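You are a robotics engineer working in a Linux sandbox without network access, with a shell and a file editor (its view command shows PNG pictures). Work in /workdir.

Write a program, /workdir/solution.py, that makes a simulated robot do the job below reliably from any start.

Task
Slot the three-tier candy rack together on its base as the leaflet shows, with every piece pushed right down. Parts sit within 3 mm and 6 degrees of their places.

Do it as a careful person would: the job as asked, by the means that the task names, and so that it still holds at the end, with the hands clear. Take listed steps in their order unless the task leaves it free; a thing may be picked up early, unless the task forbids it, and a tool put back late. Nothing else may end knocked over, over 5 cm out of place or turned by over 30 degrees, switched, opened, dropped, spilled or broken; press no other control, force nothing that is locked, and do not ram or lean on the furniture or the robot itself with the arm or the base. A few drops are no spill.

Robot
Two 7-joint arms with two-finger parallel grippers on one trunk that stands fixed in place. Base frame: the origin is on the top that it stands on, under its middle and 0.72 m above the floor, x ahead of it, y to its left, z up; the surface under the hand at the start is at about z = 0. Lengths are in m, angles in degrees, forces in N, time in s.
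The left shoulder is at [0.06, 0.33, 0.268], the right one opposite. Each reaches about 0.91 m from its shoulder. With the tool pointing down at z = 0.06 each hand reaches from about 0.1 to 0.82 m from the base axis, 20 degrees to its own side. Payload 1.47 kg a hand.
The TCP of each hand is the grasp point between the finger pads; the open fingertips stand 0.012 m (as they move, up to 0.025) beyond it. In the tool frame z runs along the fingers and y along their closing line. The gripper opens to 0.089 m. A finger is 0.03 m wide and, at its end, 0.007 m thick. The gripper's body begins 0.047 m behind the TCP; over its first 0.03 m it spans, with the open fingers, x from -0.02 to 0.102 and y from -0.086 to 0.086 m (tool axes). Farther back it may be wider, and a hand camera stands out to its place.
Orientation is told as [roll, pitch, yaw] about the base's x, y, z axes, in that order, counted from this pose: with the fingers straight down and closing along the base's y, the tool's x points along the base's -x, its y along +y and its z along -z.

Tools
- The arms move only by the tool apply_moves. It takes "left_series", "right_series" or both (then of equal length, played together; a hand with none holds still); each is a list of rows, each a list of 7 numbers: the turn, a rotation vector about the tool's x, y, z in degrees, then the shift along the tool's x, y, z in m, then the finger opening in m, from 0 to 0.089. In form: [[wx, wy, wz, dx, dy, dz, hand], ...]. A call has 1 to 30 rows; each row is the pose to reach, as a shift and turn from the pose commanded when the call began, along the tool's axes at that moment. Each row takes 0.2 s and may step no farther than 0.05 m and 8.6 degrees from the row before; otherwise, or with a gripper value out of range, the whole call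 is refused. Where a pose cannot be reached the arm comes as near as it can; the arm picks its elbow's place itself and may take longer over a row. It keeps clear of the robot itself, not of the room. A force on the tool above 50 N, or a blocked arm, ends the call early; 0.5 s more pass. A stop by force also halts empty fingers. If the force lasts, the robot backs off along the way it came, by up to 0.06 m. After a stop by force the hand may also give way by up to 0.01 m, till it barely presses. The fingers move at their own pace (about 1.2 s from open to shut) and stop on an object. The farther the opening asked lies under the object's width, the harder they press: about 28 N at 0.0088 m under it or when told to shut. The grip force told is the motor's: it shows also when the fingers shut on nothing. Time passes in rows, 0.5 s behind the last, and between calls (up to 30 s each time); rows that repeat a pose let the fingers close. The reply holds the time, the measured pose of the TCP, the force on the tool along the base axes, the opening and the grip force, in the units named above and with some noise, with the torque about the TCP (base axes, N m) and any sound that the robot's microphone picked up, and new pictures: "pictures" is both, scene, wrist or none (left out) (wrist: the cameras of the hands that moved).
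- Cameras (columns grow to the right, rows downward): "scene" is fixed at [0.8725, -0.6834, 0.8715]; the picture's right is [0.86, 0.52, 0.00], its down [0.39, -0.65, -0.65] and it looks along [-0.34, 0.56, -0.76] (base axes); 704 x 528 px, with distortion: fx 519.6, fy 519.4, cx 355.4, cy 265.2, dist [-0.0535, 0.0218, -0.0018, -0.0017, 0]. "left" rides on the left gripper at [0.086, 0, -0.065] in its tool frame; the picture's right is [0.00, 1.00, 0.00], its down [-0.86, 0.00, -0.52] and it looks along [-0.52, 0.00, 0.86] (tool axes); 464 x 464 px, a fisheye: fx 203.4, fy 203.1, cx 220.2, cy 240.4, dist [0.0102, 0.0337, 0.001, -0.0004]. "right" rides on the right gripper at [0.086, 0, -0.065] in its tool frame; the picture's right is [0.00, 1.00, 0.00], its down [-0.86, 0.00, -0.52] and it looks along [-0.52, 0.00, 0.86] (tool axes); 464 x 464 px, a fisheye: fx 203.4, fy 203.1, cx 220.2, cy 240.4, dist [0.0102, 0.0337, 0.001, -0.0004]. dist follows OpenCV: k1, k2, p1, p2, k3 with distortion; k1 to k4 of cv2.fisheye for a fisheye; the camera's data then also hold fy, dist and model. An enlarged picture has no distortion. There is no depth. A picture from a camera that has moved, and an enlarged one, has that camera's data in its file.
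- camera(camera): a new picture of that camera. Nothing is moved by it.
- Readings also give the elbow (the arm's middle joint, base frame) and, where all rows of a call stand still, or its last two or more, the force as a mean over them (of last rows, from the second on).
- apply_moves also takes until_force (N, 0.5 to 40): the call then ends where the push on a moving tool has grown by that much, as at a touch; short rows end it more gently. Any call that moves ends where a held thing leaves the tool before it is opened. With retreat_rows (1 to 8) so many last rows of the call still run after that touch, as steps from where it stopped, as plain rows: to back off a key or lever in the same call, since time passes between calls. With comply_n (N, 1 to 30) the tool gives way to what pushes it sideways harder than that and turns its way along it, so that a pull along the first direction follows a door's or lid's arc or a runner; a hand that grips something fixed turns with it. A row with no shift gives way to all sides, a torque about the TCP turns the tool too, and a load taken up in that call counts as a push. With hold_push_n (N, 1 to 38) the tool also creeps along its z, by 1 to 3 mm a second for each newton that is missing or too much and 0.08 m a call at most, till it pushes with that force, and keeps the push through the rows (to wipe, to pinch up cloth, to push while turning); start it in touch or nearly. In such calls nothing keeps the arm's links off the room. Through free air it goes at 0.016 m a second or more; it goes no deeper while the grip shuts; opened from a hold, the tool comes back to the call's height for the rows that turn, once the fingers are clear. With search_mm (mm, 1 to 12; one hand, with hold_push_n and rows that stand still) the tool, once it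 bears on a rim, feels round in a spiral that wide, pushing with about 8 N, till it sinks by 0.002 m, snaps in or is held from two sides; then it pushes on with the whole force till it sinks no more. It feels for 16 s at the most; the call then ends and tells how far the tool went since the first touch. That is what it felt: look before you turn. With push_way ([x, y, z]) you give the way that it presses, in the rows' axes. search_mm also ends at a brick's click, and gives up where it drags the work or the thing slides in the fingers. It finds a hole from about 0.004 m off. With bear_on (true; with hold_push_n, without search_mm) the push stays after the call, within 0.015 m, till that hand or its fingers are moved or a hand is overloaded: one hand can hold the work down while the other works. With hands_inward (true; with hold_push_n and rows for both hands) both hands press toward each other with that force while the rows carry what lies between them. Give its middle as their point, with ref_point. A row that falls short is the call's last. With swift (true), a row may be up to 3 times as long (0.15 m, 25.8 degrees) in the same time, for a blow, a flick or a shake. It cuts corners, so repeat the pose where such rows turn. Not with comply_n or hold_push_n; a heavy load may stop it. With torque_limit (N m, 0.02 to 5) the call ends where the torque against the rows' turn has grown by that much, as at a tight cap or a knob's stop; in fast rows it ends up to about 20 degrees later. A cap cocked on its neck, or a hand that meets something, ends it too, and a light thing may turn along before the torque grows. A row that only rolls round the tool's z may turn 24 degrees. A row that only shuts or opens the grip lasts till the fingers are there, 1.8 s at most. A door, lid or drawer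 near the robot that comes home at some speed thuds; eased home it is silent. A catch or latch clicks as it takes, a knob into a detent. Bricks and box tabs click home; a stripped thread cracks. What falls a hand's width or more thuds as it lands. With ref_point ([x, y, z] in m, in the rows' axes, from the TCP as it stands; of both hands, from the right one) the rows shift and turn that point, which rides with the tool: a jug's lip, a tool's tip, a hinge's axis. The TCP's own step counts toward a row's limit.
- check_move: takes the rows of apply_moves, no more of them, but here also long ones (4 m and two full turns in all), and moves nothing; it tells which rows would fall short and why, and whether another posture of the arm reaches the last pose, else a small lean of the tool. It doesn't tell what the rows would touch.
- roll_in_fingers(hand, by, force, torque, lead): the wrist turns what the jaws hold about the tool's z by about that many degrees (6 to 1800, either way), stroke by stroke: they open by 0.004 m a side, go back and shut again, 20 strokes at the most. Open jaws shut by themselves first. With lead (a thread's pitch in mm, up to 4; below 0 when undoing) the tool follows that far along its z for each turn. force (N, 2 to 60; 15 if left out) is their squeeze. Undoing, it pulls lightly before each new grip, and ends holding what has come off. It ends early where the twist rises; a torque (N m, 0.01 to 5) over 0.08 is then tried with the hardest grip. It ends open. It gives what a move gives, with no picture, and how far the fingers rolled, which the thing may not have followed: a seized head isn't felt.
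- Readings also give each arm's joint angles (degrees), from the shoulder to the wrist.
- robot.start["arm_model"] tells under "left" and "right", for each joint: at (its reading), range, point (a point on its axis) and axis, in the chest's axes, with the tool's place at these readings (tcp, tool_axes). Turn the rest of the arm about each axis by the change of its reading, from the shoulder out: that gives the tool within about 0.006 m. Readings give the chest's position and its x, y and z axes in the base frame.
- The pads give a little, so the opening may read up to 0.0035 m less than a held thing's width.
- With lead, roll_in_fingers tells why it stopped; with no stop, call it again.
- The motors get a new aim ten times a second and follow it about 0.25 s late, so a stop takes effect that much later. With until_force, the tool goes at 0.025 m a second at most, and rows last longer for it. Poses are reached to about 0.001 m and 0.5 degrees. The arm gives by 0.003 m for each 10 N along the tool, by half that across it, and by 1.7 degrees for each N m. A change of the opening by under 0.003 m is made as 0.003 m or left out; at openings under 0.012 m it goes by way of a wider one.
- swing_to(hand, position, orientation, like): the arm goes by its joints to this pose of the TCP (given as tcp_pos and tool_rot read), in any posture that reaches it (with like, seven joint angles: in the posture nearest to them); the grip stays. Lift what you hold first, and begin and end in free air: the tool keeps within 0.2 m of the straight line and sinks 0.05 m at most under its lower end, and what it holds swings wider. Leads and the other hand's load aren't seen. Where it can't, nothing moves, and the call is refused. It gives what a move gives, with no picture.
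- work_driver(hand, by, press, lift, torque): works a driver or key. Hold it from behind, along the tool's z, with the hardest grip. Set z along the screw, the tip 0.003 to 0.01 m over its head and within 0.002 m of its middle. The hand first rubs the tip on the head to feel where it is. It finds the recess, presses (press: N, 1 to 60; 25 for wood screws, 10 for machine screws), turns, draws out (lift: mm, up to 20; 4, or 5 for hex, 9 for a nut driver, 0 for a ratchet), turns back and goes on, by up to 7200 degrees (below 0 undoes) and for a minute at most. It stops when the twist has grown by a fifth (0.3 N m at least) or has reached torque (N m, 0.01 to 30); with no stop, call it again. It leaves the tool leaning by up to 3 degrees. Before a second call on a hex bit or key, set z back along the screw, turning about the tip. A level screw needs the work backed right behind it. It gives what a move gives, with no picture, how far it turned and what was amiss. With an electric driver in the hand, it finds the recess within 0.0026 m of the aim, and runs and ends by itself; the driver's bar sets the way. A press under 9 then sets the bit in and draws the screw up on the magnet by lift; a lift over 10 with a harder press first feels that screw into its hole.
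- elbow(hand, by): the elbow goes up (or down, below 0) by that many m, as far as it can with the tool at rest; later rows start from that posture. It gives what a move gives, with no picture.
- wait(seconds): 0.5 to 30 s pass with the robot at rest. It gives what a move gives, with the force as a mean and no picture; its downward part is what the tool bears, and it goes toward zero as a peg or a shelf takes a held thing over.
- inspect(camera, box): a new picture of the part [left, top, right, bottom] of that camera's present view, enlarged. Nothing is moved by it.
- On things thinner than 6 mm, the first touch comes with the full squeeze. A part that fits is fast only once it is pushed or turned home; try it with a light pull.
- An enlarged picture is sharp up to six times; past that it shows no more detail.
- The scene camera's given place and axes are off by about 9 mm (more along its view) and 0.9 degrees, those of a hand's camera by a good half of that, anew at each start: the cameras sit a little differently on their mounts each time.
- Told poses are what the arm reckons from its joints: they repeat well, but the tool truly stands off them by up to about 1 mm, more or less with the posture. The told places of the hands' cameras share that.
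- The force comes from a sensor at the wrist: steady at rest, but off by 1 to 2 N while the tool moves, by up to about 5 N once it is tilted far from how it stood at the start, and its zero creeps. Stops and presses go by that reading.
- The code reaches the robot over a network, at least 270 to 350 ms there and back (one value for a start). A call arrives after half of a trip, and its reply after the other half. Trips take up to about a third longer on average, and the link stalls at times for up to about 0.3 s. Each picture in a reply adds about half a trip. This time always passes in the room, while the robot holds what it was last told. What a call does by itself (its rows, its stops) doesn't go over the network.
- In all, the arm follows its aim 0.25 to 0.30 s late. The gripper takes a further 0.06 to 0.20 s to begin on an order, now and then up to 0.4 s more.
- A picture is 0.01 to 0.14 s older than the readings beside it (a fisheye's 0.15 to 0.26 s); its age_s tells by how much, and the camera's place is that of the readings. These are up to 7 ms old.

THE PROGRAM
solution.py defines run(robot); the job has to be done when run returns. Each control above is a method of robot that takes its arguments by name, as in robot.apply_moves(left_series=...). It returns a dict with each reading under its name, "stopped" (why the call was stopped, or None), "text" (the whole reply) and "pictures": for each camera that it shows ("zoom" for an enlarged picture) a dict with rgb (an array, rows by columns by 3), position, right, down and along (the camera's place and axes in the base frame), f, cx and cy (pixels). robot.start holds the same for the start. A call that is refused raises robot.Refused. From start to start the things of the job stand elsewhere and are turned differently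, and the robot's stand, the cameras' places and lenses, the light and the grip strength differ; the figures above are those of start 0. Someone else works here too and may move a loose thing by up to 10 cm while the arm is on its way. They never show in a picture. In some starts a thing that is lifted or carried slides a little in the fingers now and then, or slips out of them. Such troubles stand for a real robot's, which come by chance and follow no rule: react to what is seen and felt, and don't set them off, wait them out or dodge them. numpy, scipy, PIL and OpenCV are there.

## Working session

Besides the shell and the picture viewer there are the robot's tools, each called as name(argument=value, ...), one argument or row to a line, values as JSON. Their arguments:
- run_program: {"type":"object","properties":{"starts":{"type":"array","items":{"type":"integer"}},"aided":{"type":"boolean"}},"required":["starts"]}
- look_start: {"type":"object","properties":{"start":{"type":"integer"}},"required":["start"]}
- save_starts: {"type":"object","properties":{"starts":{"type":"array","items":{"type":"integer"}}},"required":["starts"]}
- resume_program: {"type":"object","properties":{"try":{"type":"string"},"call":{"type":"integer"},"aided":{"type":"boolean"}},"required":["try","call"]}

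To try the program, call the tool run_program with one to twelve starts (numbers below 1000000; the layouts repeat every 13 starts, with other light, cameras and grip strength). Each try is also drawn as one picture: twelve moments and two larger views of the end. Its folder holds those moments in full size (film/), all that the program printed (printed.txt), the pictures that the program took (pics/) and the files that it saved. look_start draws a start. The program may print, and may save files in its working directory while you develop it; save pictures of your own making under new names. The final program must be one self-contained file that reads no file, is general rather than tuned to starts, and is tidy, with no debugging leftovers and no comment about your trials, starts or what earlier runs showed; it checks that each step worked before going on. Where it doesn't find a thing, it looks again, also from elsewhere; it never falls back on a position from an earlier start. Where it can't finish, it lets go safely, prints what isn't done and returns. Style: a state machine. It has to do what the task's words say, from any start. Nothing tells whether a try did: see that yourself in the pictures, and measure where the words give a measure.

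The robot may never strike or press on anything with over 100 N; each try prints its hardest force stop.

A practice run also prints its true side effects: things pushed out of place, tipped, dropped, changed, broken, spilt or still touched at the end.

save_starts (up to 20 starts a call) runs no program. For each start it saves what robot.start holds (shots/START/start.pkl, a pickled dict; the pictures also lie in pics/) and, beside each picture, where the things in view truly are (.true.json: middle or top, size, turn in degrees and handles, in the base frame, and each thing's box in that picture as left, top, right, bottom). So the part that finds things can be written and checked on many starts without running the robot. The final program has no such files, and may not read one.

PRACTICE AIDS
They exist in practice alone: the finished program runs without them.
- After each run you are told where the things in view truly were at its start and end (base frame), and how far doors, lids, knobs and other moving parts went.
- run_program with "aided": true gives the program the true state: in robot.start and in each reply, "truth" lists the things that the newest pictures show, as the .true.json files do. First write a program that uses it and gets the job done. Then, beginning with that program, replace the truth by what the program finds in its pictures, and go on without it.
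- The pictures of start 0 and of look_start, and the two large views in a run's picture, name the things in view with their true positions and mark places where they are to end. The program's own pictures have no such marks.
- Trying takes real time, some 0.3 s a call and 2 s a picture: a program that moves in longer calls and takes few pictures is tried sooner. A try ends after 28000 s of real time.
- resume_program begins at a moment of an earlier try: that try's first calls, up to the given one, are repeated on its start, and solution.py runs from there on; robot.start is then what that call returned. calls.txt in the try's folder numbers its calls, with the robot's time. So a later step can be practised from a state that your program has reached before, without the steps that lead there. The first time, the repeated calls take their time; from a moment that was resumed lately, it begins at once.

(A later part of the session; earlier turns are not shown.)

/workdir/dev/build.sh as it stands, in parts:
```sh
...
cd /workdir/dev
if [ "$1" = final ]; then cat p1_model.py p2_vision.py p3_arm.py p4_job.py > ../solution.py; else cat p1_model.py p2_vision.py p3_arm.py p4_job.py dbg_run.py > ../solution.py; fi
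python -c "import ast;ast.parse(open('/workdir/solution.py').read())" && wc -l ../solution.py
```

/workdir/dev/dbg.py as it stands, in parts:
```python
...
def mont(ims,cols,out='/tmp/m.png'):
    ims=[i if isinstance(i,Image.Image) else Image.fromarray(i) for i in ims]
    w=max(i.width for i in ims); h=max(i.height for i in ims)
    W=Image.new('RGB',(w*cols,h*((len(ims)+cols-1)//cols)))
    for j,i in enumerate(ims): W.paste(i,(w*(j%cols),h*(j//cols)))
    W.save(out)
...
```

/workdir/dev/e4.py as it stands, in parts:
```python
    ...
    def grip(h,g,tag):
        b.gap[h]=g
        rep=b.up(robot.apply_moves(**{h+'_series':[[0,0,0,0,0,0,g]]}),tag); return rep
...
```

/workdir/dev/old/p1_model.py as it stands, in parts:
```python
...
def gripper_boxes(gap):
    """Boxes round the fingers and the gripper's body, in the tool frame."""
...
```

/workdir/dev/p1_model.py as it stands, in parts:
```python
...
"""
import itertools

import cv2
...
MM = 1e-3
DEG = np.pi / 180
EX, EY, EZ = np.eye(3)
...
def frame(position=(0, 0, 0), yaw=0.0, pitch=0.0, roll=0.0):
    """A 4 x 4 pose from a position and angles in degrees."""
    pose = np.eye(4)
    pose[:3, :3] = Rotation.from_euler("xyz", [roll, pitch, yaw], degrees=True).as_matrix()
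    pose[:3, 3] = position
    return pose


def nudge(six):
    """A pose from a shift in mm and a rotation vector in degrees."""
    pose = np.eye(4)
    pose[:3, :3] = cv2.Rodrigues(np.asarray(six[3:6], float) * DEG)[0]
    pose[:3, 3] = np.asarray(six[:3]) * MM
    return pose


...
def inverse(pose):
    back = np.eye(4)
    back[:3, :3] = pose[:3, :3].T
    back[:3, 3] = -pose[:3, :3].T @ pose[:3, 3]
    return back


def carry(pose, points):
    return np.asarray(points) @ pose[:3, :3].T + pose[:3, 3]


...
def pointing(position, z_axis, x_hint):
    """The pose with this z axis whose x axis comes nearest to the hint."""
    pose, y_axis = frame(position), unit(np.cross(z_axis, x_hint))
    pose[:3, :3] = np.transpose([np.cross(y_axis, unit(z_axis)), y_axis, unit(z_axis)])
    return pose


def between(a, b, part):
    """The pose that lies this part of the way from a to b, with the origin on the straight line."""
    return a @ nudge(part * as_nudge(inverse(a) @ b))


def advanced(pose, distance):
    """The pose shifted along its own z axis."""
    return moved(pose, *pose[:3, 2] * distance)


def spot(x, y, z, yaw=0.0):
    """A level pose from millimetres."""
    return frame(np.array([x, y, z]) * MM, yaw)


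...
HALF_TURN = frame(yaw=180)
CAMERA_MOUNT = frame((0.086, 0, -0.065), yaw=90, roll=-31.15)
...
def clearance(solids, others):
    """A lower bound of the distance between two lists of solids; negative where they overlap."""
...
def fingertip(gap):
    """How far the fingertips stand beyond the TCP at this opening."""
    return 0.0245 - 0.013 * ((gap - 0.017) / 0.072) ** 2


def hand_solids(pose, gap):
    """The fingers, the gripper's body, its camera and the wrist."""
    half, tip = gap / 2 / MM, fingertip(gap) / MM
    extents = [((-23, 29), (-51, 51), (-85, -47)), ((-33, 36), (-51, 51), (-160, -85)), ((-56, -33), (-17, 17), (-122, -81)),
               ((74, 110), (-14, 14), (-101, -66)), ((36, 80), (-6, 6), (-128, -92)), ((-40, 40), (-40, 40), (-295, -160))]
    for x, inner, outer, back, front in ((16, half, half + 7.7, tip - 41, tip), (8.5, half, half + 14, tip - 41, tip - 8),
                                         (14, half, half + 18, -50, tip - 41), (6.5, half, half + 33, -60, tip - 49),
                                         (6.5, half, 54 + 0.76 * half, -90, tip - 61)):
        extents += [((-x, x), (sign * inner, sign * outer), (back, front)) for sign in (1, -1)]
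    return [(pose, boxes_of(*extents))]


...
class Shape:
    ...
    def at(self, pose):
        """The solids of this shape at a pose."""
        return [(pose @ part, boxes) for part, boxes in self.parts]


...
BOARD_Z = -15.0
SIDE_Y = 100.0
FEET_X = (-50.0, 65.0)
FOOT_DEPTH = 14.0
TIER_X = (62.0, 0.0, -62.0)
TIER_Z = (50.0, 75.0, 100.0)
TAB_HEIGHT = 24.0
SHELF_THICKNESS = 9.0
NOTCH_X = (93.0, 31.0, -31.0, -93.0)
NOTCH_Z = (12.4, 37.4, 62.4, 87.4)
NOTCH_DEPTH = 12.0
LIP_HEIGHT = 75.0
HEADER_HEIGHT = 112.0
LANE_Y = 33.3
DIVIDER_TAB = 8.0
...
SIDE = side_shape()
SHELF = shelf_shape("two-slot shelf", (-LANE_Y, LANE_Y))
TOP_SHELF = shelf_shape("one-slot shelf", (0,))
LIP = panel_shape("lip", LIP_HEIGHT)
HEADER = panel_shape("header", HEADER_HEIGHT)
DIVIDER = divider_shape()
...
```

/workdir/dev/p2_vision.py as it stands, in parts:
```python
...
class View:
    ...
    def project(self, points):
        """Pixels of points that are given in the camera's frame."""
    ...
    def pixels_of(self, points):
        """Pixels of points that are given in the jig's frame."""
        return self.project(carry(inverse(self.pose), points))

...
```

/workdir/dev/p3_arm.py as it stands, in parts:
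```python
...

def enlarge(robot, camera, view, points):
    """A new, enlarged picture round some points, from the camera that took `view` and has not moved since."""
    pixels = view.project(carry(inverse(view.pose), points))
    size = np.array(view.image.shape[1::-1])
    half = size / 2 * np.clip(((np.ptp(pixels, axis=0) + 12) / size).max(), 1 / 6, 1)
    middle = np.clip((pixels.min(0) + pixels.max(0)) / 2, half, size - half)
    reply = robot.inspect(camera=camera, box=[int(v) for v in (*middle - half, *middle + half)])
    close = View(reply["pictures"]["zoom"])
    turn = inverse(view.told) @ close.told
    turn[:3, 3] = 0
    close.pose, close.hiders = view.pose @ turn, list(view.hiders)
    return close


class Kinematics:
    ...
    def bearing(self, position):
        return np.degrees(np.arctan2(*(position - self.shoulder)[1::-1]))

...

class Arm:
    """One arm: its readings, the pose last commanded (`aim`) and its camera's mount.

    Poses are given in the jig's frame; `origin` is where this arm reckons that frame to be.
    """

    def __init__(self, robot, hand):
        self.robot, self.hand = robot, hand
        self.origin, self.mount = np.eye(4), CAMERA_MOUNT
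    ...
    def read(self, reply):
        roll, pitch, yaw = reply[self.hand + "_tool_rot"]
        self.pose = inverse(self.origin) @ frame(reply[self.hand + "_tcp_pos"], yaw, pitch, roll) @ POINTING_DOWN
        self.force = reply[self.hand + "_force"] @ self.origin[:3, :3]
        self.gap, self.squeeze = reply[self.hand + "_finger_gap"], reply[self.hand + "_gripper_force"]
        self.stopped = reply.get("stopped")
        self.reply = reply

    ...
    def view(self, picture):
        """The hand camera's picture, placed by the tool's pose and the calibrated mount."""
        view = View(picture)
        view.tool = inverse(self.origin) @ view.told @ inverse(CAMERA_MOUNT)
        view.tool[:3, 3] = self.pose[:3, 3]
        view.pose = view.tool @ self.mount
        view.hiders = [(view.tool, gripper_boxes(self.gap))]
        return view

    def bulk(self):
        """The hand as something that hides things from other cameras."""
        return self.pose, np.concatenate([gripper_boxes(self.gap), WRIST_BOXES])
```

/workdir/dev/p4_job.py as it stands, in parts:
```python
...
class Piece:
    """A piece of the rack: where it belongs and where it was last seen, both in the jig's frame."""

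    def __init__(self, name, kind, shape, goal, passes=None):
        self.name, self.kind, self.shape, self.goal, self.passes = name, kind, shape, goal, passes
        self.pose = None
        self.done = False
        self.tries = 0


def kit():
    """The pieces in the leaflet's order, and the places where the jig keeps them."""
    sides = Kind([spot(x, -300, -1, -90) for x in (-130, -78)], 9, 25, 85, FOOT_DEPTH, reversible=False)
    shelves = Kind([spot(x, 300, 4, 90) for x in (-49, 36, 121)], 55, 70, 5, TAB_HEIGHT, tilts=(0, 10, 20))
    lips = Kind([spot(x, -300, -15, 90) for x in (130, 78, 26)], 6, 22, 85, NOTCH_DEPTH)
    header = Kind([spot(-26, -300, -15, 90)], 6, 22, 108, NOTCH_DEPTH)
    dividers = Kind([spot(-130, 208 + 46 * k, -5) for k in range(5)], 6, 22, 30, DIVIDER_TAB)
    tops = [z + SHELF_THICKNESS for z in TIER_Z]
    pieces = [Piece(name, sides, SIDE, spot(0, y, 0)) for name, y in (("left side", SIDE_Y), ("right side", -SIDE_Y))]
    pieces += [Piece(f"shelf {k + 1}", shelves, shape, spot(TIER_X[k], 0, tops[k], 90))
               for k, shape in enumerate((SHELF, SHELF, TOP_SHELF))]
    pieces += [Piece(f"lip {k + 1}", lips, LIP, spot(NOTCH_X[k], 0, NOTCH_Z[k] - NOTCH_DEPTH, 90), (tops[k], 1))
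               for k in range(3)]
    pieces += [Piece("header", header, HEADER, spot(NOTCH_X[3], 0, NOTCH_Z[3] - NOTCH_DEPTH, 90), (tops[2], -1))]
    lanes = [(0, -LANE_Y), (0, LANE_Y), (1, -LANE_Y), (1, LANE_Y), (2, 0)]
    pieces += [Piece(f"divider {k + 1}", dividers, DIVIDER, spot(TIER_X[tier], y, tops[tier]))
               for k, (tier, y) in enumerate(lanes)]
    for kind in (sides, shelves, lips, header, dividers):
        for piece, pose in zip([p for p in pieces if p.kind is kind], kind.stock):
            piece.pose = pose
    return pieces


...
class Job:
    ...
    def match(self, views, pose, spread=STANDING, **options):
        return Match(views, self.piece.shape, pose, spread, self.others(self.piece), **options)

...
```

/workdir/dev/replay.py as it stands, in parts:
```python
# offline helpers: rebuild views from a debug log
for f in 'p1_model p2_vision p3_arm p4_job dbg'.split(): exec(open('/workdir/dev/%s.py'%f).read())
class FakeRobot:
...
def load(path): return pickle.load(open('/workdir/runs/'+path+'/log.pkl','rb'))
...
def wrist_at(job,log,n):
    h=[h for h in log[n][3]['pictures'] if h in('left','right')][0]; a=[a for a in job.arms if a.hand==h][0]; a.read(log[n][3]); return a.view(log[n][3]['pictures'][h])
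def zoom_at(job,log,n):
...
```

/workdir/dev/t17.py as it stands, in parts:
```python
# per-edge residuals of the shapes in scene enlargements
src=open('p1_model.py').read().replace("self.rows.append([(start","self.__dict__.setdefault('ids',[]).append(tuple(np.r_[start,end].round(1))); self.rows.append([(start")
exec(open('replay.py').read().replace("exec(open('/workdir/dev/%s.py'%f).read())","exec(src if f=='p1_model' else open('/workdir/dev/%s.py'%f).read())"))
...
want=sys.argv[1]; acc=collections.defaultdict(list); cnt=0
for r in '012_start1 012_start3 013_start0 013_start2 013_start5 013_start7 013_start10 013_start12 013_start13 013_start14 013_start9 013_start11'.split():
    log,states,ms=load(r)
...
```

```bash
cd /workdir/dev; python - <<'E'
s=open('p1_model.py').read()
old=s[s.index("    extents = [((-23, 29)"):s.index("    for x, inner, outer")]
s=s.replace(old,'''    extents = [((74, 110), (-14, 14), (-101, -66)), ((36, 80), (-6, 6), (-128, -92)),
               ((-23, 29), (-51, 51), (-85, -47)), ((-33, 36), (-51, 51), (-160, -85)),
               ((-56, -33), (-17, 17), (-122, -81)), ((-40, 40), (-40, 40), (-295, -160))]
''').replace('"""The fingers, the gripper\'s body, its camera and the wrist."""','"""The camera (first), the gripper\'s body, the wrist and the fingers."""')
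s=s.replace("import itertools\n","import functools\nimport itertools\n")
open('p1_model.py','w').write(s)
s=open('p3_arm.py').read()
a=s.index("def between("); b=s.index("class Arm:")
s=s[:a]+s[b:]
s=s.replace("view.hiders = [(view.tool, gripper_boxes(self.gap))]","view.hiders = [(pose, boxes[1:]) for pose, boxes in hand_solids(view.tool, self.gap)]")
s=s[:s.index("    def bulk(self):")]+'''    def solids(self):
        return hand_solids(self.pose, self.gap)

    def lookout(self, eye, target):
        """The tool's pose that puts the camera at `eye` with `target` in plain sight beside the fingers."""
        outward = frame(yaw=self.chain.bearing(target))[:3, 0]
        return pointing(eye, target - eye, outward) @ frame(pitch=13) @ frame(-CAMERA_MOUNT[:3, 3])
'''
s=s.replace("pixels = view.project(carry(inverse(view.pose), points))","pixels = view.pixels_of(points)")
s=s.replace(", 1 / 6, 1)",", 1 / 6, widest)").replace("def enlarge(robot, camera, view, points):","def enlarge(robot, camera, view, points, widest=1.0):")
open('p3_arm.py','w').write(s)
E
cat > p4_kit.py <<'E'


# ---------------------------------------------------------------- the kit and how it is gripped (mm)

class Grip:
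    """A way to hold a piece; `pose` is the tool's in the piece's frame.

    A final grip can set the piece into the rack. A flush one ends at the far face of a piece that lies flat.
    """

    def __init__(self, pose, width, margin, cost, final, flush):
        self.pose, self.cost, self.final, self.flush = pose, cost, final, flush
        self.width, self.opening = width * MM, (width + 2 * margin) * MM


def grips(width, closing, places, cost=0.0, tilts=(0,), margin=8.0, final=False, flush=False):
    """Grips with the camera to either side; a place is where the fingertips come and the way they point."""
    made = []
    for (tips, along), tilt, side in itertools.product(places, sorted({*tilts, *-np.array(tilts)}), (1, -1)):
        way = nudge([0, 0, 0, *closing * tilt])[:3, :3] @ along
        pose = pointing((np.array(tips) - along * 14 * abs(np.sin(tilt * DEG))) * MM, way, np.cross(side * closing, way))
        made.append(Grip(advanced(pose, -fingertip(width * MM)), width, margin,
                         cost + abs(tilt) / 10 + abs(tips[0]) / 40, final, flush))
    return made


def edge_grips(width, closing, thickness, places, cost=0.0, margin=7.0):
    """Grips across an upright board's edges, from either face."""
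    return grips(width, closing, [((x, side * (thickness / 2 - 0.5), z), side * EY) for x, z in places for side in (1, -1)],
                 cost, margin=margin, flush=True)


def side_grips():
    tiers = list(zip(TIER_X, TIER_Z))
    return (grips(9, EY, [((x, 0, z - 14), -EZ) for x, z in tiers], tilts=(0, 20), final=True)
            + grips(9, EY, [((8, 0, 22), EZ), ((-86, 0, 50), EX), ((88, 0, 20), -EX)], tilts=(0, 20, 40))
            + edge_grips(30, EX, 9, [(x, z + 17.5) for x, z in tiers], margin=4)
            + edge_grips(30, EX, 9, [(x, -17.5) for x in FEET_X], cost=2))


def shelf_grips():
    def across(depth, **options):
        return grips(55, EY, [((x, 0, -depth), -EZ) for x in (0, -45, 45)], tilts=(0, 10, 20), final=True, **options)

    faces = [((x, side * 8, -4.5), -side * EY) for x in (-60, 0, 60) for side in (1, -1)]
    faces += [((side * 100, 0, -4.5), -side * EX) for side in (1, -1)]
    return (across(16) + across(8.5, cost=1, flush=True) + across(8.5, cost=2, flush=True, margin=3)
            + grips(SHELF_THICKNESS, EZ, faces, tilts=(0, 30)))


def panel_grips(height, depth):
    faces = [((x, 0, 22), EZ) for x in (-60, 0, 60)] + [((side * 98, 0, height / 2 + 6), -side * EX) for side in (1, -1)]
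    across = edge_grips(height, EZ, 6, [(x, height / 2) for x in range(-75, 76, 25)]) if height < 80 else []
    return (grips(6, EY, [((x, 0, height - depth), -EZ) for x in (0, -45, 45)], tilts=(0, 20), final=True)
            + grips(6, EY, faces, tilts=(0, 20, 40)) + across
            + edge_grips(15, EX, 6, [(-112.5, -5.5), (112.5, -5.5)], cost=3, margin=1.2))


def divider_grips():
    made = grips(6, EY, [((x, 0, 6), -EZ) for x in (0, -10, 10)], tilts=(0, 15, 30, 45), final=True)
    made += grips(6, EY, [((0, 0, 3), EZ), ((-13, 0, 12), EX), ((13, 0, 12), -EX)], tilts=(0, 30))
    for margin, cost in ((7, 0), (2.5, 1)):
        made += edge_grips(52, EX, 6, [(0, 9)], cost, margin) + edge_grips(52, EX, 6, [(0, -2), (0, 20)], cost + 1, margin)
        made += edge_grips(26, EZ, 6, [(-29.5, 13), (29.5, 13)], cost + 2, margin)
        made += edge_grips(34, EZ, 6, [(x, 9) for x in (0, -10, 10)], cost, margin)
    return made


class Kind:
    """Where the jig keeps one kind of piece, how it can be gripped and how deep it goes into its slots."""

    def __init__(self, stock, ways, entry, reversible=True):
        self.stock, self.grips, self.entry, self.reversible = stock, ways, entry * MM, reversible

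    @functools.cache
    def partners(self, grip):
        """The final grips with which the other hand can take over a piece that is held with this one."""
        giver = [solid for back in (0, 0.03) for solid in hand_solids(advanced(grip.pose, -back), grip.opening)]
        return [other for other in self.grips if other.final and not other.flush and all(
            clearance(hand_solids(advanced(other.pose, -back), other.opening), giver) > 2.5 * MM for back in (0, 0.03))]


class Piece:
    """A piece of the rack: where it belongs and where it was last seen, both in the jig's frame.

    `passes` tells of an edge that it has to pass closely on its way down: that edge's height, and how far
    the piece is held towards the front above and below it.
    """

    def __init__(self, name, kind, shape, goal, passes=None):
        self.name, self.kind, self.shape, self.goal = name, kind, shape, goal
        self.passes = None if passes is None else np.array(passes) * MM
        self.pose = None
        self.done = self.loose = self.lost = False
        self.tries = 0

    def solids(self):
        return self.shape.at(self.pose)

    def middle(self):
        return carry(self.pose, self.shape.middle)

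    def goals(self):
        return (self.goal, self.goal @ HALF_TURN)[:1 + self.kind.reversible]


def kit():
    """The pieces in the leaflet's order."""
    sides = Kind([spot(x, -300, -1, -90) for x in (-130, -78)], side_grips(), FOOT_DEPTH, reversible=False)
    shelves = Kind([spot(x, 300, 4, 90) for x in (-49, 36, 121)], shelf_grips(), TAB_HEIGHT)
    lips = Kind([spot(x, -300, BOARD_Z, 90) for x in (130, 78, 26)], panel_grips(LIP_HEIGHT, 14), NOTCH_DEPTH)
    header = Kind([spot(-26, -300, BOARD_Z, 90)], panel_grips(HEADER_HEIGHT, 28), NOTCH_DEPTH)
    dividers = Kind([spot(-130, 208 + 46 * k, -5) for k in range(5)], divider_grips(), DIVIDER_TAB)
    tops = [z + SHELF_THICKNESS for z in TIER_Z]
    panels = [spot(x, 0, z - NOTCH_DEPTH, 90) for x, z in zip(NOTCH_X, NOTCH_Z)]
    backs = [z - NOTCH_DEPTH + height for z, height in zip(NOTCH_Z[1:], (LIP_HEIGHT, LIP_HEIGHT, HEADER_HEIGHT))]
    lanes = [(0, -LANE_Y), (0, LANE_Y), (1, -LANE_Y), (1, LANE_Y), (2, 0)]
    pieces = [Piece(name, sides, SIDE, spot(0, y, 0)) for name, y in (("left side", SIDE_Y), ("right side", -SIDE_Y))]
    pieces += [Piece(f"shelf {k + 1}", shelves, shape, spot(TIER_X[k], 0, tops[k], 90))
               for k, shape in enumerate((SHELF, SHELF, TOP_SHELF))]
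    pieces += [Piece(f"lip {k + 1}", lips, LIP, panels[k], (tops[k], 2, -1)) for k in range(3)]
    pieces += [Piece("header", header, HEADER, panels[3], (tops[2], -2, 1))]
    pieces += [Piece(f"divider {k + 1}", dividers, DIVIDER, spot(TIER_X[tier], y, tops[tier]), (backs[tier], 3, 0))
               for k, (tier, y) in enumerate(lanes)]
    for kind in (sides, shelves, lips, header, dividers):
        for piece, pose in zip([p for p in pieces if p.kind is kind], kind.stock):
            piece.pose = pose
    return pieces
E
cat > /tmp/v.py <<'E'
import time
for f in 'p1_model p2_vision p3_arm p4_kit'.split(): exec(open('/workdir/dev/%s.py'%f).read())
np.set_printoptions(precision=1,suppress=True)
P=kit()
for i in (0,2,5,8,9):
    p=P[i]; print(p.name,len(p.kind.grips))
    for g in p.kind.grips:
        c=clearance(hand_solids(g.pose,g.opening),p.shape.at(np.eye(4)))/MM
        tips=advanced(g.pose,fingertip(g.width))[:3,3]/MM
        if c<0.8: print('  self',tips,g.pose[:3,2],g.width,g.opening,round(c,1))
        elif g.flush and not g.final and g.pose[1,2]>0.9 and g.opening-g.width>0.007 or g.width==0.015 and g.pose[1,2]>0.9: 
            t=time.time(); pa=p.kind.partners(g); print('  ',tips,g.pose[:3,0],g.width,'partners',len(pa),'best %.1f'%min([o.cost for o in pa]+[99]))
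E
python /tmp/v.py
```

```text
left side 68
  self [62.   0.  40.8] [ 0.3  0.  -0.9] 0.009000000000000001 0.025 -18.5
   [62.   4.  67.5] [0. 0. 1.] 0.03 partners 14 best 0.0
   [62.   4.  67.5] [ 0.  0. -1.] 0.03 partners 14 best 0.0
   [ 0.   4.  92.5] [0. 0. 1.] 0.03 partners 10 best 0.0
   [ 0.   4.  92.5] [ 0.  0. -1.] 0.03 partners 10 best 0.0
   [-62.    4.  117.5] [0. 0. 1.] 0.03 partners 7 best 1.6
   [-62.    4.  117.5] [ 0.  0. -1.] 0.03 partners 7 best 1.6
   [-50.    4.  -17.5] [0. 0. 1.] 0.03 partners 18 best 0.0
   [-50.    4.  -17.5] [ 0.  0. -1.] 0.03 partners 18 best 0.0
   [ 65.    4.  -17.5] [0. 0. 1.] 0.03 partners 18 best 0.0
   [ 65.    4.  -17.5] [ 0.  0. -1.] 0.03 partners 18 best 0.0
shelf 1 138
lip 1 104
  self [-60.   0.  13.] [-0.6  0.   0.8] 0.006 0.022 -14.6
  self [60.  0. 13.] [0.6 0.  0.8] 0.006 0.022 -14.6
   [-75.    2.5  37.5] [-1.  0.  0.] 0.075 partners 14 best 0.0
   [-75.    2.5  37.5] [1. 0. 0.] 0.075 partners 14 best 0.0
   [-50.    2.5  37.5] [-1.  0.  0.] 0.075 partners 12 best 0.0
   [-50.    2.5  37.5] [1. 0. 0.] 0.075 partners 12 best 0.0
   [-25.    2.5  37.5] [-1.  0.  0.] 0.075 partners 6 best 1.1
   [-25.    2.5  37.5] [1. 0. 0.] 0.075 partners 6 best 1.1
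   [ 0.   2.5 37.5] [-1.  0.  0.] 0.075 partners 12 best 1.1
   [ 0.   2.5 37.5] [1. 0. 0.] 0.075 partners 12 best 1.1
   [25.   2.5 37.5] [-1.  0.  0.] 0.075 partners 6 best 1.1
   [25.   2.5 37.5] [1. 0. 0.] 0.075 partners 6 best 1.1
   [50.   2.5 37.5] [-1.  0.  0.] 0.075 partners 12 best 0.0
   [50.   2.5 37.5] [1. 0. 0.] 0.075 partners 12 best 0.0
   [75.   2.5 37.5] [-1.  0.  0.] 0.075 partners 14 best 0.0
   [75.   2.5 37.5] [1. 0. 0.] 0.075 partners 14 best 0.0
   [-112.5    2.5   -5.5] [0. 0. 1.] 0.015 partners 18 best 0.0
   [-112.5    2.5   -5.5] [ 0.  0. -1.] 0.015 partners 18 best 0.0
   [112.5   2.5  -5.5] [0. 0. 1.] 0.015 partners 18 best 0.0
   [112.5   2.5  -5.5] [ 0.  0. -1.] 0.015 partners 18 best 0.0
header 76
  self [-60.   0.  13.] [-0.6  0.   0.8] 0.006 0.022 -14.6
  self [60.  0. 13.] [0.6 0.  0.8] 0.006 0.022 -14.6
   [-112.5    2.5   -5.5] [0. 0. 1.] 0.015 partners 18 best 0.0
   [-112.5    2.5   -5.5] [ 0.  0. -1.] 0.015 partners 18 best 0.0
   [112.5   2.5  -5.5] [0. 0. 1.] 0.015 partners 18 best 0.0
   [112.5   2.5  -5.5] [ 0.  0. -1.] 0.015 partners 18 best 0.0
divider 1 124
   [0.  2.5 9. ] [0. 0. 1.] 0.052000000000000005 partners 26 best 0.0
   [0.  2.5 9. ] [ 0.  0. -1.] 0.052000000000000005 partners 26 best 0.0
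   [ 0.   2.5 -2. ] [0. 0. 1.] 0.052000000000000005 partners 38 best 0.0
   [ 0.   2.5 -2. ] [ 0.  0. -1.] 0.052000000000000005 partners 38 best 0.0
   [ 0.   2.5 20. ] [0. 0. 1.] 0.052000000000000005 partners 18 best 0.0
   [ 0.   2.5 20. ] [ 0.  0. -1.] 0.052000000000000005 partners 18 best 0.0
   [-29.5   2.5  13. ] [-1.  0.  0.] 0.026000000000000002 partners 14 best 0.2
   [-29.5   2.5  13. ] [1. 0. 0.] 0.026000000000000002 partners 14 best 0.2
   [29.5  2.5 13. ] [-1.  0.  0.] 0.026000000000000002 partners 14 best 0.2
   [29.5  2.5 13. ] [1. 0. 0.] 0.026000000000000002 partners 14 best 0.2
   [0.  2.5 9. ] [-1.  0.  0.] 0.034 partners 0 best 99.0
   [0.  2.5 9. ] [1. 0. 0.] 0.034 partners 0 best 99.0
   [-10.    2.5   9. ] [-1.  0.  0.] 0.034 partners 0 best 99.0
   [-10.    2.5   9. ] [1. 0. 0.] 0.034 partners 0 best 99.0
   [10.   2.5  9. ] [-1.  0.  0.] 0.034 partners 0 best 99.0
   [10.   2.5  9. ] [1. 0. 0.] 0.034 partners 0 best 99.0
```

```bash
cd /workdir/dev; grep -h -B1 "^[0-9]* release" ../runs/013_*/notes.txt | grep match | python -c "
import sys,re,numpy as np,collections
np.set_printoptions(precision=2,suppress=True)
d=collections.defaultdict(list)
for l in sys.stdin:
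    m=re.match(r'\s*match (.*?) \[(.*?)\] err \[(.*?)\] sup (\S+) slots (\S+) seen (\S+)',l); d[m[1]].append([*map(float,m[2].split()),float(m[4])])
for k,v in d.items(): v=np.array(v); print(k,len(v),'min',v.min(0),'max',v.max(0))
"; cat > /tmp/v.py <<'E'
exec(open('/workdir/dev/replay.py').read().replace("'p1_model p2_vision p3_arm p4_job dbg'","'old/p1_v13 old/p2_v13 old/p3_v13 old/p4_v13 dbg'"))
log,states,ms=load('013_start0')
st=[s for s in states if s['name']=='find' and s['piece']==9][0]; ims=[]
for s in states:
    if s['name']=='find' and s['piece'] in (0,9): ims.append(log[s['n1']-1][3]['pictures'][s['hand']]['rgb'])
ims.append(log[0][3]['pictures']['right']['rgb'])
mont(ims,3)
E
python /tmp/v.py
```

```text
side 20 min [-0.4  -0.9  -0.9  -0.4  -0.1  -0.2   0.63] max [0.9  0.5  1.1  0.2  0.3  0.1  0.81]
two-slot shelf 16 min [-0.8  -1.   -1.   -0.7  -0.3  -0.2   0.65] max [1.   0.3  0.9  1.   0.1  0.3  0.91]
one-slot shelf 8 min [-0.5  -0.8  -0.4  -0.6  -0.2  -0.1   0.69] max [ 0.6  -0.2   1.3   0.    0.    0.    0.89]
lip 24 min [-0.9  -0.5  -1.4  -0.2  -0.3  -0.2   0.48] max [1.   1.2  1.4  0.5  0.2  0.1  0.79]
header 8 min [-1.1  -0.2  -0.5  -0.1  -0.2  -0.1   0.56] max [ 1.1   0.9   0.7   0.2   0.1  -0.    0.76]
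divider 30 min [-0.4  -0.6  -0.7  -0.9  -0.6  -1.    0.82] max [0.8  0.6  0.6  0.7  0.1  0.1  0.92]
```

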